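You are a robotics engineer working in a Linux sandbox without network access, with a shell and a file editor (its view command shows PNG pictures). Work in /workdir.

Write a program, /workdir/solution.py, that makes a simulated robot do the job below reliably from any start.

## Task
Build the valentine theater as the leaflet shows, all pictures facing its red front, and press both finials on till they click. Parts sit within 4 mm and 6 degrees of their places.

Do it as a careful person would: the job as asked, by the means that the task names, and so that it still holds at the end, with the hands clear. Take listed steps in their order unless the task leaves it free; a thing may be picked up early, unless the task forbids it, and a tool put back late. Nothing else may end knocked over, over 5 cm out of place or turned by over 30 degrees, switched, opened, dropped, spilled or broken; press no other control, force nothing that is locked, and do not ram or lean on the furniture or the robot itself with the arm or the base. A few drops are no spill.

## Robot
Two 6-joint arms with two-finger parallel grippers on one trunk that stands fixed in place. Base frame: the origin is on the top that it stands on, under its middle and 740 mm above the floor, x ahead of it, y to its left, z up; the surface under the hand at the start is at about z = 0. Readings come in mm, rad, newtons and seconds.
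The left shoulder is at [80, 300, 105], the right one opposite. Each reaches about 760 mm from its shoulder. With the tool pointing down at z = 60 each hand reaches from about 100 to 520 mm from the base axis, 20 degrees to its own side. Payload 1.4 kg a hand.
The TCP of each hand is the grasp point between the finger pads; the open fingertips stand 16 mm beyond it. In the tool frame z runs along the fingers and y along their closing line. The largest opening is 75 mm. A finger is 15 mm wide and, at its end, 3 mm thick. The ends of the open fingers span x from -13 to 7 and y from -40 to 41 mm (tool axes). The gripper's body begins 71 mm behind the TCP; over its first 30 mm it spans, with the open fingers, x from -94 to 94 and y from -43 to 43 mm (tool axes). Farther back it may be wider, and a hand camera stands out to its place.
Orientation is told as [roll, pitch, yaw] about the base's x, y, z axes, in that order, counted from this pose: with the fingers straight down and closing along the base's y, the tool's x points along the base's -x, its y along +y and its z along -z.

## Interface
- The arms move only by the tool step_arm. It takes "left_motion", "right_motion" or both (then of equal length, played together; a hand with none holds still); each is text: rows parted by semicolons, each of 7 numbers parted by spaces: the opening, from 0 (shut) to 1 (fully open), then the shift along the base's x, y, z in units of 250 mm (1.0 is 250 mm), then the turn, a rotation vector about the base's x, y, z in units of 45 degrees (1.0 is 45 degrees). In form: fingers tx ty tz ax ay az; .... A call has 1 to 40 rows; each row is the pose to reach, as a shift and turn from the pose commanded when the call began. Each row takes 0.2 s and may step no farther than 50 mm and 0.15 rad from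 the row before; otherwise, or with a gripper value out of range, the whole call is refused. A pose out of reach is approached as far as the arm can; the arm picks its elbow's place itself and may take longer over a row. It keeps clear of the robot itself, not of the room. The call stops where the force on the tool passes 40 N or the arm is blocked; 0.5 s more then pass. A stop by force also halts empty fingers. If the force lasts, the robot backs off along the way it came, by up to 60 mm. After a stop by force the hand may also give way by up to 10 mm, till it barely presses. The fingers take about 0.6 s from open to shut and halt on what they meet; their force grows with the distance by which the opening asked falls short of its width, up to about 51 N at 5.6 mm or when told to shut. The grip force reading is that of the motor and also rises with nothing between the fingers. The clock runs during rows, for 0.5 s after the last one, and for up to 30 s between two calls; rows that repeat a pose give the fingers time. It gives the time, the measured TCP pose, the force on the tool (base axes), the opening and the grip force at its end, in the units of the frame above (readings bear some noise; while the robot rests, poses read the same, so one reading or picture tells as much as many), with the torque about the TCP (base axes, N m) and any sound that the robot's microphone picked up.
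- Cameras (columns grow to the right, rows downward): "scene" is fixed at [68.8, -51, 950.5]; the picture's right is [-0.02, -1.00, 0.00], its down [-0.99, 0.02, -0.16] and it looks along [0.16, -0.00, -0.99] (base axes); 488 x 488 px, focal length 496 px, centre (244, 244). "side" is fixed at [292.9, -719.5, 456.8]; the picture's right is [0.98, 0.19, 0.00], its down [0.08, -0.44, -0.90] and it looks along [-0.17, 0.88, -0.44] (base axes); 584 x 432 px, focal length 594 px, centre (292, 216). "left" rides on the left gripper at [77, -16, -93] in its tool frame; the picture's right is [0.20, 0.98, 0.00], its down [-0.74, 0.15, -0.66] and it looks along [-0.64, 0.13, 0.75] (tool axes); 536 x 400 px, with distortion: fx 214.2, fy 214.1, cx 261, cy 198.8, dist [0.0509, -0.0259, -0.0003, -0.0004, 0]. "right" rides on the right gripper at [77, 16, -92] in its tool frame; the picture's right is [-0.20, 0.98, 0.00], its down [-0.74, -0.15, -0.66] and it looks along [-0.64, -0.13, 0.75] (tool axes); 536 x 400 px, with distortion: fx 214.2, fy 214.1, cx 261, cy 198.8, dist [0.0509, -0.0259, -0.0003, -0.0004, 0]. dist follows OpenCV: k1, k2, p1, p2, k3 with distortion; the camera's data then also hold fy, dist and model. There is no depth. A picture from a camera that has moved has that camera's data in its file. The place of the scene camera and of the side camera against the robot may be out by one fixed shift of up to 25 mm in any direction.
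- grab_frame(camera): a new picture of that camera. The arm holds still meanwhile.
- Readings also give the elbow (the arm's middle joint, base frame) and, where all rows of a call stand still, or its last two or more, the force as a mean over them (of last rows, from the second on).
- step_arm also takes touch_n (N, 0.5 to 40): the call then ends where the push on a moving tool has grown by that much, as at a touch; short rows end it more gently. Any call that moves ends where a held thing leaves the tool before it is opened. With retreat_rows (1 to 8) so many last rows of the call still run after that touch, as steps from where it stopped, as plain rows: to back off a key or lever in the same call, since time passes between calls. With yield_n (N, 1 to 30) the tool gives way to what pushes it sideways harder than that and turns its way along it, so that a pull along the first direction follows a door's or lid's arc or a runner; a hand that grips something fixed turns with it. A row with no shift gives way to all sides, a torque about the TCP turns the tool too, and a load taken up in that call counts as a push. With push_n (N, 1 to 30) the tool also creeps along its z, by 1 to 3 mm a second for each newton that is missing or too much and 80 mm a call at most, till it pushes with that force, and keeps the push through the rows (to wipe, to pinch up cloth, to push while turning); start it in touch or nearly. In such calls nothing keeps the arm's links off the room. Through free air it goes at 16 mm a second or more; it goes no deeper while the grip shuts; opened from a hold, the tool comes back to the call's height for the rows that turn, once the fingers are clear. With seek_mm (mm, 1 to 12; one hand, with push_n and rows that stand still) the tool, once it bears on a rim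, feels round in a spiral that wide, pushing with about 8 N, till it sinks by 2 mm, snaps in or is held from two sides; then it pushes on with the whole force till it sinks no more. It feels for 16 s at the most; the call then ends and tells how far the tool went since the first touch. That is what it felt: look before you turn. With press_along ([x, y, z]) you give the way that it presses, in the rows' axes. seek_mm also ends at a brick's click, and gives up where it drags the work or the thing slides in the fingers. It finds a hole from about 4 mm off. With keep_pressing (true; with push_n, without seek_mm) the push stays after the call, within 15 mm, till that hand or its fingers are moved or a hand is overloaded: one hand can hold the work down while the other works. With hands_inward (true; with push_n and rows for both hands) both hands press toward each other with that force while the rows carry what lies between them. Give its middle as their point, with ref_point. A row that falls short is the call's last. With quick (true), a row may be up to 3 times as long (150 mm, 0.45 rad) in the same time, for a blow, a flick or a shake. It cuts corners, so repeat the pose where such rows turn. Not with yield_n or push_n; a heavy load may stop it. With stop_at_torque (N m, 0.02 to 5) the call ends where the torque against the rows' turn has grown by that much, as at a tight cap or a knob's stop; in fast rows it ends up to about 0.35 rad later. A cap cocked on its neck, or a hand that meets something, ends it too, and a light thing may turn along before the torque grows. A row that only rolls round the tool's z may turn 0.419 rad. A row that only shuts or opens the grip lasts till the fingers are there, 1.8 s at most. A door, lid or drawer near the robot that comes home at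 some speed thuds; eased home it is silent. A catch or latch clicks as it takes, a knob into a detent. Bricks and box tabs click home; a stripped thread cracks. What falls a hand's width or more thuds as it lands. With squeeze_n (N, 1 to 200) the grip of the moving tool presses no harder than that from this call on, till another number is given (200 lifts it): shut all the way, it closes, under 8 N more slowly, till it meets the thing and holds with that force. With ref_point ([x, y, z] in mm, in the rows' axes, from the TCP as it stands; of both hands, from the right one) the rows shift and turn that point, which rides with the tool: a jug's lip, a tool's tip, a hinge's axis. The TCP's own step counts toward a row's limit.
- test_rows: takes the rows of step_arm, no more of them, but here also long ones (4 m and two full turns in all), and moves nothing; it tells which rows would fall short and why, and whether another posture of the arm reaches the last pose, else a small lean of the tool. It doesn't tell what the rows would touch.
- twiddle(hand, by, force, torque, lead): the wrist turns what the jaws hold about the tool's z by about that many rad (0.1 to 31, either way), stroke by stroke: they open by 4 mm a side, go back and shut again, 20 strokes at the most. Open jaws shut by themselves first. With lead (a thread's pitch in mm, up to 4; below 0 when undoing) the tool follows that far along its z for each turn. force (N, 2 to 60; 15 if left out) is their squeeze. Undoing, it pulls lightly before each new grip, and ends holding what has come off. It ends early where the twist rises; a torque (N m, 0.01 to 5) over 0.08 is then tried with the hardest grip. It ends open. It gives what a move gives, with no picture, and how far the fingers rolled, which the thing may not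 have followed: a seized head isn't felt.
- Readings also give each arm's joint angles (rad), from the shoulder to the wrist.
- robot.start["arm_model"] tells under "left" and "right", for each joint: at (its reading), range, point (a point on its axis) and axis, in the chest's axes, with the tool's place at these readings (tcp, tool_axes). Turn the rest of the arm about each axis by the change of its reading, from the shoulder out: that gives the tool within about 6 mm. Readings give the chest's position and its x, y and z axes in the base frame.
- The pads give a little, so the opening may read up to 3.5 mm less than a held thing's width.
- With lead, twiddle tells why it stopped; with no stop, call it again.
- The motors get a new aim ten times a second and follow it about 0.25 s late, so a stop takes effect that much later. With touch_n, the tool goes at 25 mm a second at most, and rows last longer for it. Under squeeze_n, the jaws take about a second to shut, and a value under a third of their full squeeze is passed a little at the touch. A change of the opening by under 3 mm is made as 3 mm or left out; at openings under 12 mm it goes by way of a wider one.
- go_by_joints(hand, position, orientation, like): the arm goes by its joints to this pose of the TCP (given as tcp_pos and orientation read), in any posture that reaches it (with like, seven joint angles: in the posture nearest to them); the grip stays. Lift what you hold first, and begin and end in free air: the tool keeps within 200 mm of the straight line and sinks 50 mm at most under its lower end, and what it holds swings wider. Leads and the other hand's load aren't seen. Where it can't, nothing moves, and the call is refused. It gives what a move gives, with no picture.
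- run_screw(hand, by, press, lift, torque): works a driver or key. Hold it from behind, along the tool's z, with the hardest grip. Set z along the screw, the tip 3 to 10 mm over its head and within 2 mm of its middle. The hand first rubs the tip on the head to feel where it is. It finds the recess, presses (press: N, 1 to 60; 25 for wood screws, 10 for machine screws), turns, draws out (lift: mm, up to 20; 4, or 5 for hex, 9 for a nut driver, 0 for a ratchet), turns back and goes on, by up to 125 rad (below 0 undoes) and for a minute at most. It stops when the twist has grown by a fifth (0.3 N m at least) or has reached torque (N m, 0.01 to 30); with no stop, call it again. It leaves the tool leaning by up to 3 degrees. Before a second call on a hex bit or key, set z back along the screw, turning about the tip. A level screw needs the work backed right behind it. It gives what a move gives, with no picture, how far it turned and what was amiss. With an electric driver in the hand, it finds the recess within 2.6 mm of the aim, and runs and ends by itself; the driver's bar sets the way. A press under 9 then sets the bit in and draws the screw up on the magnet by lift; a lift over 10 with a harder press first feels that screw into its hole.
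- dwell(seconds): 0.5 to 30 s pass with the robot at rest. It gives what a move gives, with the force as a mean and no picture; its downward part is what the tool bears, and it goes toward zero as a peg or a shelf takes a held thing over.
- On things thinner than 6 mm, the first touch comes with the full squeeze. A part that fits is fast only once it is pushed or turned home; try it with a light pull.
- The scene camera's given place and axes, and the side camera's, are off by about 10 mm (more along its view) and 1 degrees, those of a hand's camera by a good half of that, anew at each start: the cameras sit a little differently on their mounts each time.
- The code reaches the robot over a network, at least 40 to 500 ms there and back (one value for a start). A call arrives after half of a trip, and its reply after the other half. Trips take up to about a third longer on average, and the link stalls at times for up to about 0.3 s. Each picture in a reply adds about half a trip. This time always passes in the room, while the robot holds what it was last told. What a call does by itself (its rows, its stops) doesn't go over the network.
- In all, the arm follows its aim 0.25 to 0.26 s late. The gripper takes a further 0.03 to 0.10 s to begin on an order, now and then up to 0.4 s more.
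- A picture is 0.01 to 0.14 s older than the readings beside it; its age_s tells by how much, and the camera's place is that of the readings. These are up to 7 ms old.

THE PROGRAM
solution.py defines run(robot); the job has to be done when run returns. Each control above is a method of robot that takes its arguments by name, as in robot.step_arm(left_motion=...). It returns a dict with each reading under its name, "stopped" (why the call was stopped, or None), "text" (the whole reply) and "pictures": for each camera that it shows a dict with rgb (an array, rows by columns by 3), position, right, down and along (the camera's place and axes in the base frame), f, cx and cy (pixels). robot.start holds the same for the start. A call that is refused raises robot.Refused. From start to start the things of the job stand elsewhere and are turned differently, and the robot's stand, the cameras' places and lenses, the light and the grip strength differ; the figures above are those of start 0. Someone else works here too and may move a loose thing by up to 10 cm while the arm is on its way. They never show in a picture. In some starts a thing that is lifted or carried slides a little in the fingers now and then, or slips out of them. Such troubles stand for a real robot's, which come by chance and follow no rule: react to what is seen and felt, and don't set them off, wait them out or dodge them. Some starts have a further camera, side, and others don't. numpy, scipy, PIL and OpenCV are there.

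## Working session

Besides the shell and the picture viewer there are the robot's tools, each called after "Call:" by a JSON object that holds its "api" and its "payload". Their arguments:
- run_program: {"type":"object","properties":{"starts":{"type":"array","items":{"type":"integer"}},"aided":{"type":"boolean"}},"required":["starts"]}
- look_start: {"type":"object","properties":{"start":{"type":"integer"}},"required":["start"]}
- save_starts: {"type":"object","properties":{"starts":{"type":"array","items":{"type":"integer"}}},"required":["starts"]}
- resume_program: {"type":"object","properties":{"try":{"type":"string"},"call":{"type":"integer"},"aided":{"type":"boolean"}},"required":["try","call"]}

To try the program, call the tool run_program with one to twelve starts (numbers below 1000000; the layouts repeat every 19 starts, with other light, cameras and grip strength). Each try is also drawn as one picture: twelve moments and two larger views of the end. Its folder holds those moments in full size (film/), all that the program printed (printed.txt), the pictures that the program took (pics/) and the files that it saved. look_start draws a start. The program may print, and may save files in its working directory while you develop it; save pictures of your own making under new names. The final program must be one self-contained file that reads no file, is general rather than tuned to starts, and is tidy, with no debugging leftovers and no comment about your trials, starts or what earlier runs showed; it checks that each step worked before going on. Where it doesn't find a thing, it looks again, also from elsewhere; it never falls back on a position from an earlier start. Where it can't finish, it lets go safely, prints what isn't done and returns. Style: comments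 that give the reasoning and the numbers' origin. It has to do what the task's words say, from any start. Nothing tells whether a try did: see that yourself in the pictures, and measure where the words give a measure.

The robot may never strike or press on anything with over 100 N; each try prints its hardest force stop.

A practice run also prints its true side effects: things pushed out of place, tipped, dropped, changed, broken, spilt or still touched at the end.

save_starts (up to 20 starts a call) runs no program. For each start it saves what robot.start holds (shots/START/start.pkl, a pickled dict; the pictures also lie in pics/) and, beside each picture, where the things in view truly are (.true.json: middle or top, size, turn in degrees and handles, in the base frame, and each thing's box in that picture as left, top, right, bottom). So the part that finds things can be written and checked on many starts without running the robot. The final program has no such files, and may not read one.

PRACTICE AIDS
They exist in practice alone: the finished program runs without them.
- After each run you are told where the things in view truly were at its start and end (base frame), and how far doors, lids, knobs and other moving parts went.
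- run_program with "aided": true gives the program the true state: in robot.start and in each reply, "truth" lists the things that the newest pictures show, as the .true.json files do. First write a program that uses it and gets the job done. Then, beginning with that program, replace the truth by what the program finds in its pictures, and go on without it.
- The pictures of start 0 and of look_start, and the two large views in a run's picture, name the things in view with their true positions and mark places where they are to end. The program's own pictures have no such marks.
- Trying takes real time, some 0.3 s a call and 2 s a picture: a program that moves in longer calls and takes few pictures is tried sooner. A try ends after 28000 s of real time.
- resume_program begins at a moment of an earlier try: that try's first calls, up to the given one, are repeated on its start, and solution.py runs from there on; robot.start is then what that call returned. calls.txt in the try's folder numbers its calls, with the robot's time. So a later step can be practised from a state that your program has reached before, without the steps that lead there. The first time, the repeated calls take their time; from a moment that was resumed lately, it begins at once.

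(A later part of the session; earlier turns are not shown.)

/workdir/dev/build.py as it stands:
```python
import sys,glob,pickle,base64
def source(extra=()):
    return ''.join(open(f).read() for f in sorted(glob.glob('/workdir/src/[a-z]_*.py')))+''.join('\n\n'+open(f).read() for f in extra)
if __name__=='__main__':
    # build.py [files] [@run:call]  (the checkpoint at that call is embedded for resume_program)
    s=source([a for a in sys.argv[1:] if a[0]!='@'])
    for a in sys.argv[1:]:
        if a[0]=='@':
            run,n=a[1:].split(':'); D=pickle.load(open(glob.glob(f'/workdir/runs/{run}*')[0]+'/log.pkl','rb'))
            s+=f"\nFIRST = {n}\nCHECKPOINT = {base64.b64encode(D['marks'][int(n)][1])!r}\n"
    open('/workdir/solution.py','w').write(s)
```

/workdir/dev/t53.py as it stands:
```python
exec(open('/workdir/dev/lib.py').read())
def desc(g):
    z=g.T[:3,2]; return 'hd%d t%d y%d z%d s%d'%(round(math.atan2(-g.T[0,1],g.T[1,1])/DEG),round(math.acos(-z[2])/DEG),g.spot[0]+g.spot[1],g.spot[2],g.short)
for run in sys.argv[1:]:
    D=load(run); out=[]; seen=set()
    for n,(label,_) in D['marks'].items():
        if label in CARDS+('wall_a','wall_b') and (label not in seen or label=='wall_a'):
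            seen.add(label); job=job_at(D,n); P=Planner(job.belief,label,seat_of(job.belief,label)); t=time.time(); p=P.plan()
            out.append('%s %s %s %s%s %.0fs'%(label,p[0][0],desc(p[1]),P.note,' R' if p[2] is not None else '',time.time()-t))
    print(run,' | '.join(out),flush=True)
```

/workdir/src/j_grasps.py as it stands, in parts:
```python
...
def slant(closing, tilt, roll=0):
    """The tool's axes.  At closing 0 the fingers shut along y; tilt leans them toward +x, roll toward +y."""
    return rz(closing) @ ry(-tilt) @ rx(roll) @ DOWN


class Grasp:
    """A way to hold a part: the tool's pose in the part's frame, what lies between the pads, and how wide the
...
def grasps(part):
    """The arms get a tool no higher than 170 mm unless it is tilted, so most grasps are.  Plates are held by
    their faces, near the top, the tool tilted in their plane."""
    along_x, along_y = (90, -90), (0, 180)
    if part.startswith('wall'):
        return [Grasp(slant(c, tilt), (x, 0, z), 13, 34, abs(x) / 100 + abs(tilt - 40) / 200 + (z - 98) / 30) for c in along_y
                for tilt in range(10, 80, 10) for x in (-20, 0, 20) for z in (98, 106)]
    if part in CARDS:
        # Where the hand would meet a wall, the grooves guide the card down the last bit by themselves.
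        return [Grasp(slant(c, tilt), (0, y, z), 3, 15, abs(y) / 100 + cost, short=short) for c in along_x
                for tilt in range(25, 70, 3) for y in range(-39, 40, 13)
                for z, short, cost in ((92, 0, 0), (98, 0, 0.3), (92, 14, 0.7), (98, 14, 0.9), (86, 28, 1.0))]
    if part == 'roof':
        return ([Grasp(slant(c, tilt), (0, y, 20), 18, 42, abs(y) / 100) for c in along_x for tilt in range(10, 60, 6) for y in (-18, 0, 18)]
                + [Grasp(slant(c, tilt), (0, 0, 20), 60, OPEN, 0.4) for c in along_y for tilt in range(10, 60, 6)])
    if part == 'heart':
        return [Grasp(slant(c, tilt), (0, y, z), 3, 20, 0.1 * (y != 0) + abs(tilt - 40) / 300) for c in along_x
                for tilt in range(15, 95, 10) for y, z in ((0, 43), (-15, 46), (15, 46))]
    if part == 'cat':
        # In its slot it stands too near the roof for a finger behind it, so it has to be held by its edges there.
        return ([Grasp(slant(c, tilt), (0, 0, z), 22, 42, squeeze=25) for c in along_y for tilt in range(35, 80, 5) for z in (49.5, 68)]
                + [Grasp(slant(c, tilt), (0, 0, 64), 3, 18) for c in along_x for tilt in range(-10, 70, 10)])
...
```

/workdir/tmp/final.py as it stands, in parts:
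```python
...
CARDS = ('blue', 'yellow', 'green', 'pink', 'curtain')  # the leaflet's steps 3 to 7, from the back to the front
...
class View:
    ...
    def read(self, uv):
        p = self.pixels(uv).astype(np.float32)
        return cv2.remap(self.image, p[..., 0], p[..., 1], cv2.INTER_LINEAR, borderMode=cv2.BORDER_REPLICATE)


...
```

```bash
cd /workdir && python3 - <<'E'
p='src/j_grasps.py'; s=open(p).read()
old=s[s.index("    along_x, along_y = (90, -90), (0, 180)"):s.index("    if part == 'roof':\n        return ([Grasp")]
new='''    along_x, along_y = (90, -90), (0, 180)
    # The farther down a plate is held, the more it can slide before it is lost.
    if part.startswith('wall'):
        return [Grasp(slant(c, tilt), (x, 0, z), 13, 34, abs(x) / 100 + abs(tilt - 40) / 200 + (z - 98) / 30)
                for c in along_y for tilt in range(10, 80, 10) for x in (-20, 0, 20) for z in (98, 106)]
    if part in CARDS:
        # Where the hand would meet a wall, the grooves guide the card down the last bit by themselves.
        return [Grasp(slant(c, tilt), (0, y, z), 3, 15, abs(y) / 100 + cost, short=short)
                for c in along_x for tilt in range(25, 70, 3) for y in range(-39, 40, 13)
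                for z, short, cost in ((92, 0, 0), (98, 0, 0.2), (92, 14, 0.8), (98, 14, 0.9), (86, 28, 1.0))]
'''
s=s.replace(old,new); open(p,'w').write(s)
E
(python3 dev/t53.py 017_start39 017_start48 017_start55 017_start56 017_start57 017_start58 > tmp/p1.txt 2>&1 &) ; python3 dev/t53.py 017_start59 017_start60 017_start61 017_start62 017_start63 017_start64 > tmp/p2.txt 2>&1; sleep 20; cat tmp/p1.txt tmp/p2.txt; for r in runs/017*; do echo $r; grep -h "PLAN" $r/said.txt | grep -E "blue|yellow|green|pink|curtain" | cut -c1-110; done | head -50
```

```text
017_start39 wall_a l hd0 t40 y0 z98 s0 (3.3, 1) R 0s | wall_a r hd180 t60 y0 z98 s0 3.3 0s | wall_b l hd0 t40 y0 z98 s0 3.4 0s | blue r hd90 t49 y0 z92 s14 2.48 1s | yellow r hd90 t49 y0 z92 s0 2.74 1s | green r hd90 t46 y0 z98 s0 2.75 1s | pink r hd90 t43 y0 z98 s0 2.9 1s | curtain r hd90 t40 y0 z98 s0 2.97 1s
017_start48 wall_a r hd0 t70 y0 z98 s0 (3.25, 1) R 0s | wall_a l hd180 t40 y0 z98 s0 3.4 0s | wall_b l hd0 t40 y0 z98 s0 3.4 0s | blue r hd90 t49 y0 z92 s14 2.51 1s | yellow r hd90 t49 y0 z92 s0 2.69 1s | green r hd90 t46 y0 z98 s0 2.76 1s | pink r hd90 t43 y0 z98 s0 2.91 1s | curtain r hd90 t40 y0 z98 s0 2.92 1s
017_start55 wall_a l hd0 t40 y0 z98 s0 (3.4, 2) R 0s | wall_a r hd180 t40 y0 z98 s0 3.4 0s | wall_b l hd0 t40 y0 z98 s0 3.4 0s | blue r hd90 t43 y0 z92 s0 2.82 1s | yellow r hd90 t46 y0 z98 s0 2.78 1s | green r hd90 t43 y0 z98 s0 2.87 1s | pink r hd90 t43 y0 z98 s0 2.92 1s | curtain r hd90 t40 y0 z98 s0 3.04 1s
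017_start56 wall_a l hd0 t50 y0 z98 s0 (3.35, 1) R 0s | wall_a r hd180 t30 y0 z98 s0 3.35 0s | wall_b l hd0 t40 y0 z98 s0 3.4 0s | blue r hd90 t46 y26 z92 s0 3.05 1s | yellow r hd90 t46 y0 z98 s0 2.76 1s | green r hd90 t43 y0 z98 s0 2.81 1s | pink r hd90 t43 y0 z92 s0 2.7 1s | curtain r hd90 t40 y0 z98 s0 2.97 1s
017_start57 wall_a r hd0 t50 y0 z98 s0 (3.14, 1) R 0s | wall_a r hd180 t30 y0 z98 s0 3.35 0s | wall_b l hd0 t40 y0 z98 s0 3.4 0s | blue r hd90 t43 y0 z92 s0 3.24 1s | yellow r hd90 t43 y0 z98 s0 2.88 1s | green r hd90 t40 y0 z98 s0 2.93 1s | pink r hd90 t40 y0 z98 s0 3.01 1s | curtain r hd90 t40 y0 z98 s0 3.04 1s
017_start58 wall_a l hd0 t40 y0 z98 s0 (3.4, 3) R 0s | wall_a r hd180 t40 y0 z98 s0 3.4 0s | wall_b l hd0 t40 y0 z98 s0 3.4 0s | blue r hd90 t55 y39 z92 s0 2.5 1s | yellow r hd90 t49 y0 z92 s0 2.73 1s | green r hd90 t46 y0 z92 s0 2.65 1s | pink r hd90 t43 y0 z98 s0 2.71 1s | curtain r hd90 t40 y0 z98 s0 2.94 1s
017_start59 wall_a l hd0 t40 y0 z98 s0 (2.67, 429) R 6s | wall_a l hd180 t10 y0 z98 s0 2.69 0s | wall_b l hd0 t50 y0 z98 s0 3.35 0s | blue r hd90 t46 y-26 z98 s0 2.41 0s | yellow r hd90 t49 y-13 z92 s0 2.57 0s | green r hd90 t49 y-13 z92 s0 2.57 0s | pink r hd90 t67 y0 z86 s28 2.4 0s | curtain r hd90 t55 y0 z98 s0 2.54 0s
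017_start60 wall_a l hd0 t30 y0 z98 s0 (np.float64(3.33), 1) R 0s | wall_a r hd180 t50 y0 z98 s0 3.35 0s | wall_b l hd0 t40 y0 z98 s0 3.4 0s | blue r hd90 t43 y0 z92 s0 3.38 1s | yellow r hd90 t43 y0 z98 s0 2.92 1s | green r hd90 t40 y0 z98 s0 2.98 1s | pink r hd90 t40 y0 z98 s0 3.03 1s | curtain r hd90 t40 y0 z98 s0 3.03 1s
017_start61 wall_a l hd0 t40 y0 z98 s0 (3.13, 4) R 0s | wall_a r hd180 t40 y0 z106 s0 3.11 0s | wall_b l hd0 t40 y0 z98 s0 3.4 0s | blue r hd90 t58 y39 z98 s0 2.16 1s | yellow r hd90 t49 y0 z92 s0 2.74 1s | green r hd90 t46 y0 z92 s0 2.75 1s | pink r hd90 t43 y0 z98 s0 2.82 1s | curtain r hd90 t43 y0 z98 s0 2.9 1s
017_start62 wall_a l hd0 t40 y0 z98 s0 (3.4, 3) R 0s | wall_a r hd180 t40 y0 z98 s0 3.4 0s | wall_b l hd0 t40 y0 z98 s0 3.4 0s | blue r hd90 t52 y-39 z86 s28 1.65 0s | yellow r hd90 t55 y-13 z98 s14 2.34 0s | green r hd90 t55 y0 z98 s14 2.5 1s | pink r hd90 t49 y0 z86 s28 2.33 1s | curtain r hd90 t49 y0 z92 s0 2.74 1s
017_start63 wall_a r hd0 t40 y0 z98 s0 (3.35, 2) R 0s | wall_a l hd180 t50 y0 z98 s0 3.35 0s | wall_b l hd0 t40 y0 z98 s0 3.4 0s | blue r hd90 t43 y26 z92 s0 2.68 1s | yellow r hd90 t46 y0 z92 s0 2.64 1s | green r hd90 t46 y0 z92 s0 2.56 1s | pink r hd90 t43 y0 z92 s0 2.63 1s | curtain r hd90 t40 y0 z98 s0 2.8 1s
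017_start64 wall_a r hd0 t70 y0 z98 s0 (3.25, 3) R 0s | wall_a l hd180 t40 y0 z98 s0 3.4 0s | wall_b l hd0 t40 y0 z98 s0 3.4 0s | blue r hd90 t55 y39 z92 s0 2.48 1s | yellow r hd90 t49 y0 z92 s0 2.76 1s | green r hd90 t46 y0 z98 s0 2.8 1s | pink r hd90 t43 y0 z98 s0 2.89 1s | curtain r hd90 t43 y0 z98 s0 2.94 1s
runs/017_start39
[158] PLAN blue right hd90 t49 at(0, 0, 98) 14 False None 2.62
[214] PLAN yellow right hd90 t49 at(0, 0, 98) 0 False None 2.85
[274] PLAN green right hd90 t46 at(0, 0, 98) 0 False None 2.95
[332] PLAN pink right hd90 t43 at(0, 0, 98) 0 False None 3.1
[395] PLAN curtain right hd90 t40 at(0, 0, 98) 0 False None 3.17
runs/017_start48
[160] PLAN blue right hd90 t49 at(0, 0, 98) 14 False None 2.65
[217] PLAN yellow right hd90 t49 at(0, 0, 98) 0 False None 2.8
[277] PLAN green right hd90 t46 at(0, 0, 98) 0 False None 2.96
[338] PLAN green right hd90 t46 at(0, 13, 98) 0 False None 2.85
[398] PLAN green right hd90 t46 at(0, 13, 98) 0 False None 2.84
[458] PLAN green right hd90 t46 at(0, 13, 98) 0 False None 2.84
[519] PLAN pink right hd90 t43 at(0, 0, 98) 0 False None 3.11
[579] PLAN curtain right hd90 t40 at(0, 0, 98) 0 False None 3.12
runs/017_start55
[160] PLAN blue right hd90 t46 at(0, 0, 98) 0 False None 2.94
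[218] PLAN yellow right hd90 t46 at(0, 0, 98) 0 False None 2.98
[276] PLAN green right hd90 t43 at(0, 0, 98) 0 False None 3.07
[338] PLAN green right hd90 t43 at(0, 0, 98) 0 False None 3.07
[398] PLAN green right hd90 t43 at(0, 0, 98) 0 False None 3.05
[458] PLAN green right hd90 t43 at(0, 0, 98) 0 False None 3.04
[530] PLAN green right hd90 t43 at(0, 0, 98) 0 False None 3.07
[588] PLAN green right hd90 t43 at(0, 0, 98) 0 False None 3.07
[647] PLAN pink right hd90 t43 at(0, 0, 98) 0 False None 3.12
[708] PLAN curtain right hd90 t40 at(0, 0, 98) 0 False None 3.24
runs/017_start56
[155] PLAN blue right hd90 t46 at(0, 26, 98) 0 False None 3.03
[218] PLAN yellow right hd90 t46 at(0, 0, 98) 0 False None 2.96
[276] PLAN green right hd90 t43 at(0, 0, 98) 0 False None 3.01
[335] PLAN pink right hd90 t43 at(0, 0, 98) 0 False None 2.85
[396] PLAN curtain right hd90 t40 at(0, 0, 98) 0 False None 3.17
runs/017_start57
[152] PLAN blue right hd90 t43 at(0, 0, 98) 0 False None 3.15
[211] PLAN yellow right hd90 t43 at(0, 0, 98) 0 False None 3.08
[270] PLAN green right hd90 t40 at(0, 0, 98) 0 False None 3.13
[329] PLAN pink right hd90 t40 at(0, 0, 98) 0 False None 3.21
[390] PLAN curtain right hd90 t40 at(0, 0, 98) 0 False None 3.24
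runs/017_start58
[152] PLAN blue right hd90 t49 at(0, 0, 98) 14 False None 2.59
[211] PLAN yellow right hd90 t49 at(0, 0, 98) 0 False None 2.84
[271] PLAN green right hd90 t46 at(0, 0, 98) 0 False None 2.78
[332] PLAN pink right hd90 t43 at(0, 0, 98) 0 False None 2.91
[402] PLAN curtain right hd90 t40 at(0, 0, 98) 0 False None 3.14
runs/017_start59
[159] PLAN blue right hd90 t46 at(0, -26, 98) 0 False None 2.61
[235] PLAN yellow right hd90 t52 at(0, 0, 98) 14 False None 2.76
[293] PLAN green right hd90 t55 at(0, 0, 98) 14 False None 2.76
[348] PLAN pink right hd90 t67 at(0, 0, 86) 28 False None 2.62
[402] PLAN curtain right hd90 t55 at(0, 0, 98) 14 False None 2.76
```

```bash
cd /workdir && python3 dev/build.py dev/harness.py dev/full.py && tail -15 solution.py && grep -n "CHECKPOINT\|STEPS = " solution.py | cut -c1-150 && python3 dev/final.py tmp/final.py && rm -rf src_019 && cp -r src src_019
```

```text
        H.lenses[h] = View.__new__(View); H.lenses[h].__dict__.update(v, image=np.zeros(v['image'], np.float32), blank=np.zeros(v['image'][:2], bool), gain=v.get('gain', 1))
    job.eyes = Eyes(H); job.__dict__.update(d['job'])
    return job


main = run
_Job = Job
def main_(robot):
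    global Job
    if CHECKPOINT:
        J = restore(robot); _Job.prepare = lambda self: None
        Job = lambda robot: J
    main(robot)
def run(robot):
    logged(robot, main_)
1421:STEPS = ('wall_a', 'wall_b', *CARDS, 'roof', 'finial_a', 'finial_b', 'cat', 'heart')  # as in the leaflet
2008:CHECKPOINT = None
2018:    d = pickle.loads(zlib.decompress(base64.b64decode(CHECKPOINT)))
2031:    if CHECKPOINT:
undefined set()
never read {'_', '__init__', 'run'}
attributes never read set()
1926 lines, longest 166 over 130: 30
```

Call:
{"api": "run_program", "payload": {"starts": [55,61,65,66,67,68,69,70,71,72,73,74], "aided": true}}

```text
start 55: the program ran to its end; ended at 1225 s after 717 calls; force stops 0; side effects: none; picture: runs/019_start55/film.png
truly, at the start (base frame, mm): grooved side wall middle [417.0, 190.0, 76.0], turned -90.0 degrees; grooved side wall middle [417.0, 270.0, 76.0], turned -90.0 degrees; red scenery card middle [393.0, -155.0, 60.0], turned -90.0 degrees; pink scenery card middle [317.0, -155.0, 60.0], turned -90.0 degrees; green scenery card middle [469.0, -155.0, 60.0], turned -90.0 degrees; yellow scenery card middle [355.0, -155.0, 60.0], turned -90.0 degrees; blue scenery card middle [434.0, -155.0, 60.0], turned -90.0 degrees; theater roof middle [257.0, 240.0, 17.0], turned -90.0 degrees; gold heart crest middle [245.0, -222.0, 35.0], turned -90.0 degrees; cat actor figure middle [245.0, -148.0, 43.0], turned -90.0 degrees; gold finial middle [270.0, -85.0, 23.0], turned -90.0 degrees; gold finial middle [218.0, -85.0, 23.0], turned -90.0 degrees; tea towel middle [343.0, 477.0, 22.0], its own corners [[479.0, 491.0, 1.0], [359.0, 539.0, 1.0], [216.0, 393.0, 1.0], [323.0, 530.0, 30.0]], 20% lying open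; theater stage middle [343.0, 40.0, 16.0], turned -90.0 degrees; theater board middle [345.0, 40.0, 10.0], turned -90.0 degrees; theater leaflet middle [610.0, 40.0, 133.0], turned -90.0 degrees
truly, at the end (base frame, mm): grooved side wall middle [355.0, -24.0, 82.0], turned 90.0 degrees; grooved side wall middle [355.0, 104.0, 82.0], turned -90.0 degrees; red scenery card middle [311.0, 41.0, 80.0], turned -90.0 degrees; pink scenery card middle [333.0, 41.0, 80.0], turned -90.0 degrees; green scenery card middle [355.0, 41.0, 80.0], turned -90.0 degrees; yellow scenery card middle [377.0, 41.0, 80.0], turned -90.0 degrees; blue scenery card middle [399.0, 41.0, 80.0], turned -90.0 degrees; theater roof middle [355.0, 40.0, 146.0], turned -90.0 degrees; gold heart crest middle [354.0, 40.0, 169.0], turned -90.0 degrees; cat actor figure middle [275.0, 9.0, 49.0], turned -89.0 degrees; gold finial middle [355.0, 107.0, 157.0], turned -85.0 degrees; gold finial middle [355.0, -26.0, 157.0], turned -58.0 degrees; tea towel middle [343.0, 477.0, 22.0], its own corners [[479.0, 491.0, 1.0], [359.0, 539.0, 1.0], [216.0, 393.0, 1.0], [323.0, 530.0, 30.0]], 20% lying open
The theater is built.

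start 61: the program ran to its end; ended at 1224 s after 772 calls; force stops 0; side effects: none; picture: runs/019_start61/film.png
truly, at the start (base frame, mm): grooved side wall middle [417.0, 240.0, 76.0], turned -90.0 degrees; grooved side wall middle [417.0, 320.0, 76.0], turned -90.0 degrees; red scenery card middle [393.0, -105.0, 60.0], turned -90.0 degrees; pink scenery card middle [317.0, -105.0, 60.0], turned -90.0 degrees; green scenery card middle [470.0, -105.0, 60.0], turned -90.0 degrees; yellow scenery card middle [355.0, -105.0, 60.0], turned -90.0 degrees; blue scenery card middle [434.0, -105.0, 60.0], turned -90.0 degrees; theater roof middle [209.0, 326.0, 17.0], turned -82.0 degrees; gold heart crest middle [245.0, -172.0, 35.0], turned -90.0 degrees; cat actor figure middle [245.0, -98.0, 43.0], turned -90.0 degrees; gold finial middle [257.0, -59.0, 16.0], turned -98.0 degrees; gold finial middle [218.0, -35.0, 23.0], turned -90.0 degrees; theater stage middle [343.0, 90.0, 16.0], turned -90.0 degrees; theater board middle [345.0, 90.0, 10.0], turned -90.0 degrees; tea towel middle [343.0, 527.0, 22.0], its own corners [[479.0, 541.0, 1.0], [359.0, 589.0, 1.0], [216.0, 443.0, 1.0], [323.0, 580.0, 30.0]], 20% lying open; theater leaflet middle [610.0, 90.0, 133.0], turned -90.0 degrees
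truly, at the end (base frame, mm): grooved side wall middle [356.0, 27.0, 82.0], turned 90.0 degrees; grooved side wall middle [356.0, 154.0, 82.0], turned -90.0 degrees; red scenery card middle [312.0, 91.0, 80.0], turned -90.0 degrees; pink scenery card middle [334.0, 91.0, 80.0], turned -90.0 degrees; green scenery card middle [356.0, 91.0, 80.0], turned -90.0 degrees; yellow scenery card middle [378.0, 91.0, 80.0], turned -90.0 degrees; blue scenery card middle [400.0, 91.0, 80.0], turned -90.0 degrees; theater roof middle [356.0, 90.0, 146.0], turned -90.0 degrees; gold heart crest middle [356.0, 90.0, 169.0], turned -90.0 degrees; cat actor figure middle [276.0, 59.0, 49.0], turned -90.0 degrees; gold finial middle [356.0, 157.0, 157.0], turned -145.0 degrees; gold finial middle [356.0, 24.0, 157.0], turned -90.0 degrees; tea towel middle [343.0, 527.0, 22.0], its own corners [[479.0, 541.0, 1.0], [359.0, 589.0, 1.0], [216.0, 443.0, 1.0], [323.0, 580.0, 30.0]], 20% lying open
Setback: as the green is held, its place is out of reach.
Setback: as the green is held, its place is out of reach.
Setback: as the green is held, its place is out of reach.
Setback: the pink stops 101 mm above its place.
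The theater is built.

start 65: the program ran to its end; ended at 1639 s after 793 calls; force stops 0; side effects: none; picture: runs/019_start65/film.png
truly, at the start (base frame, mm): grooved side wall middle [417.0, 90.0, 76.0], turned -90.0 degrees; grooved side wall middle [417.0, 170.0, 76.0], turned -90.0 degrees; red scenery card middle [393.0, -255.0, 60.0], turned -90.0 degrees; pink scenery card middle [317.0, -255.0, 60.0], turned -90.0 degrees; green scenery card middle [469.0, -255.0, 60.0], turned -90.0 degrees; yellow scenery card middle [355.0, -255.0, 60.0], turned -90.0 degrees; blue scenery card middle [434.0, -255.0, 60.0], turned -90.0 degrees; theater roof middle [257.0, 140.0, 17.0], turned -90.0 degrees; gold heart crest middle [245.0, -322.0, 35.0], turned -90.0 degrees; cat actor figure middle [245.0, -248.0, 43.0], turned -90.0 degrees; gold finial middle [272.0, -202.0, 16.0], turned 134.0 degrees; gold finial middle [218.0, -185.0, 23.0], turned -90.0 degrees; tea towel middle [343.0, 377.0, 22.0], its own corners [[479.0, 391.0, 1.0], [359.0, 439.0, 1.0], [216.0, 293.0, 1.0], [323.0, 430.0, 30.0]], 20% lying open; theater stage middle [343.0, -60.0, 16.0], turned -90.0 degrees; theater board middle [345.0, -60.0, 10.0], turned -90.0 degrees; theater leaflet middle [610.0, -60.0, 133.0], turned -90.0 degrees
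truly, at the end (base frame, mm): grooved side wall middle [355.0, -123.0, 82.0], turned 90.0 degrees; grooved side wall middle [355.0, 4.0, 82.0], turned -90.0 degrees; red scenery card middle [311.0, -60.0, 80.0], turned -90.0 degrees; pink scenery card middle [333.0, -60.0, 80.0], turned -90.0 degrees; green scenery card middle [355.0, -60.0, 80.0], turned -90.0 degrees; yellow scenery card middle [377.0, -60.0, 80.0], turned -90.0 degrees; blue scenery card middle [399.0, -60.0, 80.0], turned -90.0 degrees; theater roof middle [354.0, -60.0, 146.0], turned -90.0 degrees; gold heart crest middle [354.0, -60.0, 169.0], turned -90.0 degrees; cat actor figure middle [275.0, -91.0, 49.0], turned -90.0 degrees; gold finial middle [355.0, 7.0, 157.0], turned -163.0 degrees; gold finial middle [355.0, -126.0, 157.0], turned -81.0 degrees; tea towel middle [343.0, 377.0, 22.0], its own corners [[479.0, 391.0, 1.0], [359.0, 439.0, 1.0], [216.0, 293.0, 1.0], [323.0, 430.0, 30.0]], 20% lying open
The theater is built.

start 66: the program ran to its end; ended at 1209 s after 716 calls; force stops 0; side effects: none; picture: runs/019_start66/film.png
truly, at the start (base frame, mm): grooved side wall middle [417.0, 190.0, 76.0], turned -90.0 degrees; grooved side wall middle [417.0, 270.0, 76.0], turned -90.0 degrees; red scenery card middle [393.0, -155.0, 60.0], turned -90.0 degrees; pink scenery card middle [317.0, -155.0, 60.0], turned -90.0 degrees; green scenery card middle [469.0, -155.0, 60.0], turned -90.0 degrees; yellow scenery card middle [355.0, -155.0, 60.0], turned -90.0 degrees; blue scenery card middle [434.0, -155.0, 60.0], turned -90.0 degrees; theater roof middle [257.0, 240.0, 17.0], turned -90.0 degrees; gold heart crest middle [245.0, -222.0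, 35.0], turned -90.0 degrees; cat actor figure middle [245.0, -148.0, 43.0], turned -90.0 degrees; gold finial middle [260.0, -105.0, 16.0], turned -62.0 degrees; gold finial middle [218.0, -85.0, 23.0], turned -90.0 degrees; tea towel middle [343.0, 477.0, 22.0], its own corners [[479.0, 491.0, 1.0], [359.0, 539.0, 1.0], [216.0, 393.0, 1.0], [323.0, 530.0, 30.0]], 20% lying open; theater stage middle [343.0, 40.0, 16.0], turned -90.0 degrees; theater board middle [345.0, 40.0, 10.0], turned -90.0 degrees; theater leaflet middle [614.0, 41.0, 133.0], turned -91.0 degrees
truly, at the end (base frame, mm): grooved side wall middle [355.0, -24.0, 82.0], turned 90.0 degrees; grooved side wall middle [355.0, 104.0, 82.0], turned -90.0 degrees; red scenery card middle [311.0, 40.0, 80.0], turned -90.0 degrees; pink scenery card middle [333.0, 40.0, 80.0], turned -90.0 degrees; green scenery card middle [355.0, 40.0, 80.0], turned -90.0 degrees; yellow scenery card middle [377.0, 40.0, 80.0], turned -90.0 degrees; blue scenery card middle [399.0, 40.0, 80.0], turned -90.0 degrees; theater roof middle [355.0, 40.0, 146.0], turned -90.0 degrees; gold heart crest middle [355.0, 40.0, 169.0], turned -90.0 degrees; cat actor figure middle [275.0, 9.0, 49.0], turned -91.0 degrees; gold finial middle [356.0, 107.0, 157.0], turned 89.0 degrees; gold finial middle [355.0, -26.0, 157.0], turned -167.0 degrees; tea towel middle [343.0, 477.0, 22.0], its own corners [[479.0, 491.0, 1.0], [359.0, 539.0, 1.0], [216.0, 393.0, 1.0], [323.0, 530.0, 30.0]], 20% lying open
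The theater is built.

start 67: the program ran to its end; ended at 1165 s after 704 calls; force stops 0; side effects: none; picture: runs/019_start67/film.png
truly, at the start (base frame, mm): grooved side wall middle [417.0, 190.0, 76.0], turned -90.0 degrees; grooved side wall middle [417.0, 270.0, 76.0], turned -90.0 degrees; red scenery card middle [393.0, -155.0, 60.0], turned -90.0 degrees; pink scenery card middle [317.0, -155.0, 60.0], turned -90.0 degrees; green scenery card middle [469.0, -155.0, 60.0], turned -90.0 degrees; yellow scenery card middle [355.0, -155.0, 60.0], turned -90.0 degrees; blue scenery card middle [434.0, -155.0, 60.0], turned -90.0 degrees; theater roof middle [257.0, 240.0, 17.0], turned -90.0 degrees; gold heart crest middle [245.0, -222.0, 35.0], turned -90.0 degrees; cat actor figure middle [245.0, -148.0, 43.0], turned -90.0 degrees; gold finial middle [259.0, -106.0, 16.0], turned -107.0 degrees; gold finial middle [218.0, -85.0, 23.0], turned -90.0 degrees; tea towel middle [343.0, 477.0, 22.0], its own corners [[479.0, 491.0, 1.0], [359.0, 539.0, 1.0], [216.0, 393.0, 1.0], [323.0, 530.0, 30.0]], 20% lying open; theater stage middle [343.0, 40.0, 16.0], turned -90.0 degrees; theater board middle [345.0, 40.0, 10.0], turned -90.0 degrees; theater leaflet middle [612.0, 39.0, 133.0], turned -90.0 degrees
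truly, at the end (base frame, mm): grooved side wall middle [355.0, -24.0, 82.0], turned 90.0 degrees; grooved side wall middle [355.0, 104.0, 82.0], turned -90.0 degrees; red scenery card middle [312.0, 39.0, 80.0], turned -90.0 degrees; pink scenery card middle [334.0, 39.0, 80.0], turned -90.0 degrees; green scenery card middle [356.0, 39.0, 80.0], turned -90.0 degrees; yellow scenery card middle [377.0, 39.0, 80.0], turned -90.0 degrees; blue scenery card middle [399.0, 39.0, 80.0], turned -90.0 degrees; theater roof middle [355.0, 40.0, 146.0], turned -90.0 degrees; gold heart crest middle [354.0, 40.0, 169.0], turned -90.0 degrees; cat actor figure middle [275.0, 9.0, 49.0], turned -90.0 degrees; gold finial middle [355.0, 106.0, 157.0], turned -147.0 degrees; gold finial middle [355.0, -26.0, 157.0], turned -166.0 degrees; tea towel middle [343.0, 477.0, 22.0], its own corners [[479.0, 491.0, 1.0], [359.0, 539.0, 1.0], [216.0, 393.0, 1.0], [323.0, 530.0, 30.0]], 20% lying open
[269] STOP left hand out of reach, approached as far as the arm can row 18 (row 18: the arm can't take that pose from this posture; short by 24.0 mm and 0.105 rad)
The theater is built.

start 68: the program ran to its end; ended at 1385 s after 756 calls; force stops 0; side effects: none; picture: runs/019_start68/film.png
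truly, at the start (base frame, mm): grooved side wall middle [417.0, 240.0, 76.0], turned -90.0 degrees; grooved side wall middle [417.0, 320.0, 76.0], turned -90.0 degrees; red scenery card middle [393.0, -105.0, 60.0], turned -90.0 degrees; pink scenery card middle [317.0, -105.0, 60.0], turned -90.0 degrees; green scenery card middle [469.0, -105.0, 60.0], turned -90.0 degrees; yellow scenery card middle [355.0, -105.0, 60.0], turned -90.0 degrees; blue scenery card middle [434.0, -105.0, 60.0], turned -90.0 degrees; theater roof middle [257.0, 290.0, 17.0], turned -90.0 degrees; gold heart crest middle [245.0, -172.0, 35.0], turned -90.0 degrees; cat actor figure middle [245.0, -98.0, 43.0], turned -90.0 degrees; gold finial middle [270.0, -35.0, 23.0], turned -90.0 degrees; gold finial middle [218.0, -35.0, 23.0], turned -90.0 degrees; theater stage middle [343.0, 90.0, 16.0], turned -90.0 degrees; theater board middle [345.0, 90.0, 10.0], turned -90.0 degrees; tea towel middle [343.0, 527.0, 22.0], its own corners [[479.0, 541.0, 1.0], [359.0, 589.0, 1.0], [216.0, 443.0, 1.0], [323.0, 580.0, 30.0]], 20% lying open; theater leaflet middle [610.0, 90.0, 133.0], turned -90.0 degrees
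truly, at the end (base frame, mm): grooved side wall middle [356.0, 27.0, 82.0], turned 90.0 degrees; grooved side wall middle [355.0, 154.0, 82.0], turned -90.0 degrees; red scenery card middle [312.0, 91.0, 80.0], turned -90.0 degrees; pink scenery card middle [333.0, 91.0, 80.0], turned -90.0 degrees; green scenery card middle [356.0, 91.0, 80.0], turned -90.0 degrees; yellow scenery card middle [378.0, 91.0, 80.0], turned -90.0 degrees; blue scenery card middle [400.0, 91.0, 80.0], turned -90.0 degrees; theater roof middle [356.0, 90.0, 146.0], turned -90.0 degrees; gold heart crest middle [356.0, 90.0, 169.0], turned -90.0 degrees; cat actor figure middle [275.0, 59.0, 49.0], turned -90.0 degrees; gold finial middle [355.0, 157.0, 157.0], turned -180.0 degrees; gold finial middle [356.0, 24.0, 157.0], turned -85.0 degrees; tea towel middle [343.0, 527.0, 22.0], its own corners [[479.0, 541.0, 1.0], [359.0, 589.0, 1.0], [216.0, 443.0, 1.0], [323.0, 580.0, 30.0]], 20% lying open
[104] STOP right hand out of reach, approached as far as the arm can row 17 (row 17: the arm can't take that pose from this posture; short by 9.0 mm and 0.017 rad)
Setback: the pink stops 100 mm above its place.
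Setback: the pink stops 101 mm above its place.
The theater is built.

start 69: the program ran to its end; ended at 1303 s after 724 calls; force stops 0; side effects: none; picture: runs/019_start69/film.png
truly, at the start (base frame, mm): grooved side wall middle [417.0, 190.0, 76.0], turned -90.0 degrees; grooved side wall middle [417.0, 270.0, 76.0], turned -90.0 degrees; red scenery card middle [393.0, -155.0, 60.0], turned -90.0 degrees; pink scenery card middle [317.0, -155.0, 60.0], turned -90.0 degrees; green scenery card middle [469.0, -155.0, 60.0], turned -90.0 degrees; yellow scenery card middle [355.0, -155.0, 60.0], turned -90.0 degrees; blue scenery card middle [434.0, -155.0, 60.0], turned -90.0 degrees; theater roof middle [257.0, 240.0, 17.0], turned -90.0 degrees; gold heart crest middle [245.0, -222.0, 35.0], turned -90.0 degrees; cat actor figure middle [245.0, -148.0, 43.0], turned -90.0 degrees; gold finial middle [270.0, -85.0, 23.0], turned -90.0 degrees; gold finial middle [218.0, -85.0, 23.0], turned -90.0 degrees; tea towel middle [343.0, 477.0, 22.0], its own corners [[479.0, 491.0, 1.0], [359.0, 539.0, 1.0], [216.0, 393.0, 1.0], [323.0, 530.0, 30.0]], 20% lying open; theater stage middle [343.0, 40.0, 16.0], turned -90.0 degrees; theater board middle [345.0, 40.0, 10.0], turned -90.0 degrees; theater leaflet middle [610.0, 40.0, 133.0], turned -90.0 degrees
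truly, at the end (base frame, mm): grooved side wall middle [355.0, -23.0, 82.0], turned 90.0 degrees; grooved side wall middle [355.0, 104.0, 82.0], turned -90.0 degrees; red scenery card middle [311.0, 40.0, 80.0], turned -90.0 degrees; pink scenery card middle [333.0, 40.0, 80.0], turned -90.0 degrees; green scenery card middle [355.0, 40.0, 80.0], turned -90.0 degrees; yellow scenery card middle [377.0, 40.0, 80.0], turned -90.0 degrees; blue scenery card middle [399.0, 40.0, 80.0], turned -90.0 degrees; theater roof middle [355.0, 40.0, 146.0], turned -90.0 degrees; gold heart crest middle [355.0, 40.0, 169.0], turned -90.0 degrees; cat actor figure middle [275.0, 9.0, 49.0], turned -90.0 degrees; gold finial middle [355.0, 107.0, 157.0], turned -87.0 degrees; gold finial middle [355.0, -26.0, 157.0], turned -162.0 degrees; tea towel middle [343.0, 477.0, 22.0], its own corners [[479.0, 491.0, 1.0], [359.0, 539.0, 1.0], [216.0, 393.0, 1.0], [323.0, 530.0, 30.0]], 20% lying open
Setback: the pink stops 101 mm above its place.
The theater is built.

start 70: the program ran to its end; ended at 1186 s after 717 calls; force stops 0; side effects: none; picture: runs/019_start70/film.png
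truly, at the start (base frame, mm): grooved side wall middle [367.0, 140.0, 76.0], turned -90.0 degrees; grooved side wall middle [367.0, 220.0, 76.0], turned -90.0 degrees; red scenery card middle [343.0, -205.0, 60.0], turned -90.0 degrees; pink scenery card middle [267.0, -205.0, 60.0], turned -90.0 degrees; green scenery card middle [419.0, -205.0, 60.0], turned -90.0 degrees; yellow scenery card middle [305.0, -205.0, 60.0], turned -90.0 degrees; blue scenery card middle [384.0, -205.0, 60.0], turned -90.0 degrees; theater roof middle [207.0, 190.0, 17.0], turned -90.0 degrees; gold heart crest middle [195.0, -272.0, 35.0], turned -90.0 degrees; cat actor figure middle [195.0, -198.0, 43.0], turned -90.0 degrees; gold finial middle [220.0, -135.0, 23.0], turned -90.0 degrees; gold finial middle [168.0, -135.0, 23.0], turned -90.0 degrees; tea towel middle [293.0, 427.0, 22.0], its own corners [[429.0, 441.0, 1.0], [309.0, 489.0, 1.0], [166.0, 343.0, 1.0], [273.0, 480.0, 30.0]], 20% lying open; theater stage middle [293.0, -10.0, 16.0], turned -90.0 degrees; theater board middle [295.0, -10.0, 10.0], turned -90.0 degrees; theater leaflet middle [560.0, -10.0, 133.0], turned -90.0 degrees
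truly, at the end (base frame, mm): grooved side wall middle [305.0, -74.0, 82.0], turned 90.0 degrees; grooved side wall middle [305.0, 54.0, 82.0], turned -90.0 degrees; red scenery card middle [261.0, -10.0, 80.0], turned -90.0 degrees; pink scenery card middle [283.0, -10.0, 80.0], turned -90.0 degrees; green scenery card middle [305.0, -10.0, 80.0], turned -90.0 degrees; yellow scenery card middle [327.0, -10.0, 80.0], turned -90.0 degrees; blue scenery card middle [349.0, -10.0, 80.0], turned -90.0 degrees; theater roof middle [304.0, -10.0, 146.0], turned -90.0 degrees; gold heart crest middle [304.0, -11.0, 169.0], turned -90.0 degrees; cat actor figure middle [225.0, -41.0, 49.0], turned -90.0 degrees; gold finial middle [305.0, 56.0, 157.0], turned -71.0 degrees; gold finial middle [305.0, -77.0, 157.0], turned -74.0 degrees; tea towel middle [293.0, 427.0, 22.0], its own corners [[429.0, 441.0, 1.0], [309.0, 489.0, 1.0], [166.0, 343.0, 1.0], [273.0, 480.0, 30.0]], 20% lying open
[214] STOP right hand out of reach, approached as far as the arm can row 17 (row 17: the arm can't take that pose from this posture; short by 15.0 mm and 0.052 rad)
Setback: the right hand was stopped: out of reach.
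[227] STOP right hand out of reach, approached as far as the arm can row 26 (row 26: the arm can't take that pose from this posture; short by 26.0 mm and 0.07 rad)
Setback: the right hand was stopped: out of reach.
The theater is built.

start 71: the program ran to its end; ended at 1200 s after 690 calls; force stops 0; side effects: none; picture: runs/019_start71/film.png
truly, at the start (base frame, mm): grooved side wall middle [417.0, 240.0, 76.0], turned -90.0 degrees; grooved side wall middle [417.0, 320.0, 76.0], turned -90.0 degrees; red scenery card middle [393.0, -105.0, 60.0], turned -90.0 degrees; pink scenery card middle [317.0, -105.0, 60.0], turned -90.0 degrees; green scenery card middle [469.0, -105.0, 60.0], turned -90.0 degrees; yellow scenery card middle [355.0, -105.0, 60.0], turned -90.0 degrees; blue scenery card middle [434.0, -105.0, 60.0], turned -90.0 degrees; theater roof middle [257.0, 290.0, 17.0], turned -90.0 degrees; gold heart crest middle [245.0, -172.0, 35.0], turned -90.0 degrees; cat actor figure middle [245.0, -98.0, 43.0], turned -90.0 degrees; gold finial middle [270.0, -35.0, 23.0], turned -90.0 degrees; gold finial middle [218.0, -35.0, 23.0], turned -90.0 degrees; theater stage middle [343.0, 90.0, 16.0], turned -90.0 degrees; theater board middle [345.0, 90.0, 10.0], turned -90.0 degrees; tea towel middle [343.0, 527.0, 22.0], its own corners [[479.0, 541.0, 1.0], [359.0, 589.0, 1.0], [216.0, 443.0, 1.0], [323.0, 580.0, 30.0]], 20% lying open; theater leaflet middle [610.0, 90.0, 133.0], turned -90.0 degrees
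truly, at the end (base frame, mm): grooved side wall middle [355.0, 26.0, 82.0], turned 90.0 degrees; grooved side wall middle [355.0, 154.0, 82.0], turned -90.0 degrees; red scenery card middle [311.0, 90.0, 80.0], turned -90.0 degrees; pink scenery card middle [333.0, 90.0, 80.0], turned -90.0 degrees; green scenery card middle [355.0, 90.0, 80.0], turned -90.0 degrees; yellow scenery card middle [377.0, 90.0, 80.0], turned -90.0 degrees; blue scenery card middle [399.0, 90.0, 80.0], turned -90.0 degrees; theater roof middle [355.0, 90.0, 146.0], turned -90.0 degrees; gold heart crest middle [355.0, 90.0, 169.0], turned -90.0 degrees; cat actor figure middle [275.0, 59.0, 49.0], turned -90.0 degrees; gold finial middle [355.0, 156.0, 157.0], turned -49.0 degrees; gold finial middle [355.0, 24.0, 157.0], turned -169.0 degrees; tea towel middle [343.0, 527.0, 22.0], its own corners [[479.0, 541.0, 1.0], [359.0, 589.0, 1.0], [216.0, 443.0, 1.0], [323.0, 580.0, 30.0]], 20% lying open
The theater is built.

start 72: the program ran to its end; ended at 1594 s after 958 calls; force stops 0; side effects: none; picture: runs/019_start72/film.png
truly, at the start (base frame, mm): grooved side wall middle [417.0, 190.0, 76.0], turned -90.0 degrees; grooved side wall middle [417.0, 270.0, 76.0], turned -90.0 degrees; red scenery card middle [393.0, -155.0, 60.0], turned -90.0 degrees; pink scenery card middle [317.0, -155.0, 60.0], turned -90.0 degrees; green scenery card middle [469.0, -155.0, 60.0], turned -90.0 degrees; yellow scenery card middle [355.0, -155.0, 60.0], turned -90.0 degrees; blue scenery card middle [434.0, -155.0, 60.0], turned -90.0 degrees; theater roof middle [257.0, 240.0, 17.0], turned -90.0 degrees; gold heart crest middle [245.0, -222.0, 35.0],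 turned -90.0 degrees; cat actor figure middle [245.0, -148.0, 43.0], turned -90.0 degrees; gold finial middle [270.0, -85.0, 23.0], turned -90.0 degrees; gold finial middle [218.0, -85.0, 23.0], turned -90.0 degrees; tea towel middle [343.0, 477.0, 22.0], its own corners [[479.0, 491.0, 1.0], [359.0, 539.0, 1.0], [216.0, 393.0, 1.0], [323.0, 530.0, 30.0]], 20% lying open; theater stage middle [343.0, 40.0, 16.0], turned -90.0 degrees; theater board middle [345.0, 40.0, 10.0], turned -90.0 degrees; theater leaflet middle [610.0, 40.0, 133.0], turned -90.0 degrees
truly, at the end (base frame, mm): grooved side wall middle [352.0, -24.0, 82.0], turned 90.0 degrees; grooved side wall middle [353.0, 103.0, 82.0], turned -90.0 degrees; red scenery card middle [309.0, 39.0, 80.0], turned -90.0 degrees; pink scenery card middle [331.0, 39.0, 80.0], turned -90.0 degrees; green scenery card middle [353.0, 39.0, 80.0], turned -90.0 degrees; yellow scenery card middle [375.0, 39.0, 80.0], turned -90.0 degrees; blue scenery card middle [397.0, 39.0, 80.0], turned -90.0 degrees; theater roof middle [353.0, 39.0, 146.0], turned -90.0 degrees; gold heart crest middle [353.0, 39.0, 169.0], turned -90.0 degrees; cat actor figure middle [273.0, 8.0, 49.0], turned -90.0 degrees; gold finial middle [353.0, 106.0, 157.0], turned 108.0 degrees; gold finial middle [352.0, -27.0, 157.0], turned -179.0 degrees; tea towel middle [343.0, 477.0, 22.0], its own corners [[479.0, 491.0, 1.0], [359.0, 539.0, 1.0], [216.0, 393.0, 1.0], [323.0, 530.0, 30.0]], 20% lying open
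Setback: the fingers closed to 0 mm on the yellow.
Setback: the fingers closed to 0 mm on the yellow.
Setback: the fingers closed to 0 mm on the yellow.
Setback: the fingers closed to 0 mm on the yellow.
[296] STOP right hand out of reach, approached as far as the arm can row 22 (row 22: joint 4 at its end (1 is at the shoulder); short by 12.0 mm and 0.052 rad)
Setback: the fingers closed to 0 mm on the yellow.
Setback: the fingers closed to 0 mm on the yellow.
Setback: the fingers closed to 0 mm on the yellow.
Setback: the fingers closed to 0 mm on the yellow.
Setback: the fingers closed to 0 mm on the yellow.
Setback: the fingers closed to 0 mm on the yellow.
Setback: the finial_a is not where it was seen.
The theater is built.

start 73: the program ran to its end; ended at 1259 s after 742 calls; force stops 0; side effects: none; picture: runs/019_start73/film.png
truly, at the start (base frame, mm): grooved side wall middle [367.0, 140.0, 76.0], turned -90.0 degrees; grooved side wall middle [367.0, 220.0, 76.0], turned -90.0 degrees; red scenery card middle [343.0, -205.0, 60.0], turned -90.0 degrees; pink scenery card middle [267.0, -205.0, 60.0], turned -90.0 degrees; green scenery card middle [419.0, -205.0, 60.0], turned -90.0 degrees; yellow scenery card middle [305.0, -205.0, 60.0], turned -90.0 degrees; blue scenery card middle [384.0, -205.0, 60.0], turned -90.0 degrees; theater roof middle [207.0, 190.0, 17.0], turned -90.0 degrees; gold heart crest middle [195.0, -272.0, 35.0], turned -90.0 degrees; cat actor figure middle [195.0, -198.0, 43.0], turned -90.0 degrees; gold finial middle [220.0, -135.0, 23.0], turned -90.0 degrees; gold finial middle [168.0, -135.0, 23.0], turned -90.0 degrees; tea towel middle [293.0, 427.0, 22.0], its own corners [[429.0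, 441.0, 1.0], [309.0, 489.0, 1.0], [166.0, 343.0, 1.0], [273.0, 480.0, 30.0]], 20% lying open; theater stage middle [293.0, -10.0, 16.0], turned -90.0 degrees; theater board middle [295.0, -10.0, 10.0], turned -90.0 degrees; theater leaflet middle [560.0, -10.0, 133.0], turned -90.0 degrees
truly, at the end (base frame, mm): grooved side wall middle [305.0, -74.0, 82.0], turned 90.0 degrees; grooved side wall middle [305.0, 54.0, 82.0], turned -90.0 degrees; red scenery card middle [261.0, -11.0, 80.0], turned -90.0 degrees; pink scenery card middle [283.0, -11.0, 80.0], turned -90.0 degrees; green scenery card middle [305.0, -11.0, 80.0], turned -90.0 degrees; yellow scenery card middle [327.0, -11.0, 80.0], turned -90.0 degrees; blue scenery card middle [349.0, -11.0, 80.0], turned -90.0 degrees; theater roof middle [305.0, -10.0, 146.0], turned -90.0 degrees; gold heart crest middle [304.0, -10.0, 169.0], turned -90.0 degrees; cat actor figure middle [225.0, -41.0, 49.0], turned -90.0 degrees; gold finial middle [305.0, 56.0, 157.0], turned -174.0 degrees; gold finial middle [305.0, -76.0, 157.0], turned -73.0 degrees; tea towel middle [293.0, 427.0, 22.0], its own corners [[429.0, 441.0, 1.0], [309.0, 489.0, 1.0], [166.0, 343.0, 1.0], [273.0, 480.0, 30.0]], 20% lying open
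The theater is built.

start 74: the program ran to its end; ended at 1292 s after 698 calls; force stops 0; side effects: none; picture: runs/019_start74/film.png
truly, at the start (base frame, mm): grooved side wall middle [417.0, 190.0, 76.0], turned -90.0 degrees; grooved side wall middle [417.0, 270.0, 76.0], turned -90.0 degrees; red scenery card middle [393.0, -155.0, 60.0], turned -90.0 degrees; pink scenery card middle [317.0, -155.0, 60.0], turned -90.0 degrees; green scenery card middle [469.0, -155.0, 60.0], turned -90.0 degrees; yellow scenery card middle [355.0, -155.0, 60.0], turned -90.0 degrees; blue scenery card middle [434.0, -155.0, 60.0], turned -90.0 degrees; theater roof middle [257.0, 240.0, 17.0], turned -90.0 degrees; gold heart crest middle [245.0, -222.0, 35.0], turned -90.0 degrees; cat actor figure middle [245.0, -148.0, 43.0], turned -90.0 degrees; gold finial middle [270.0, -85.0, 23.0], turned -90.0 degrees; gold finial middle [218.0, -85.0, 23.0], turned -90.0 degrees; tea towel middle [343.0, 477.0, 22.0], its own corners [[479.0, 491.0, 1.0], [359.0, 539.0, 1.0], [216.0, 393.0, 1.0], [323.0, 530.0, 30.0]], 20% lying open; theater stage middle [343.0, 40.0, 16.0], turned -90.0 degrees; theater board middle [345.0, 40.0, 10.0], turned -90.0 degrees; theater leaflet middle [610.0, 40.0, 133.0], turned -90.0 degrees
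truly, at the end (base frame, mm): grooved side wall middle [355.0, -23.0, 82.0], turned 90.0 degrees; grooved side wall middle [355.0, 104.0, 82.0], turned -90.0 degrees; red scenery card middle [311.0, 41.0, 80.0], turned -90.0 degrees; pink scenery card middle [333.0, 41.0, 80.0], turned -90.0 degrees; green scenery card middle [355.0, 41.0, 80.0], turned -90.0 degrees; yellow scenery card middle [377.0, 41.0, 80.0], turned -90.0 degrees; blue scenery card middle [399.0, 41.0, 80.0], turned -90.0 degrees; theater roof middle [355.0, 40.0, 146.0], turned -90.0 degrees; gold heart crest middle [355.0, 40.0, 169.0], turned -90.0 degrees; cat actor figure middle [275.0, 9.0, 49.0], turned -90.0 degrees; gold finial middle [355.0, 106.0, 157.0], turned -92.0 degrees; gold finial middle [355.0, -26.0, 157.0], turned -171.0 degrees; tea towel middle [343.0, 477.0, 22.0], its own corners [[479.0, 491.0, 1.0], [359.0, 539.0, 1.0], [216.0, 393.0, 1.0], [323.0, 530.0, 30.0]], 20% lying open
The theater is built.
```

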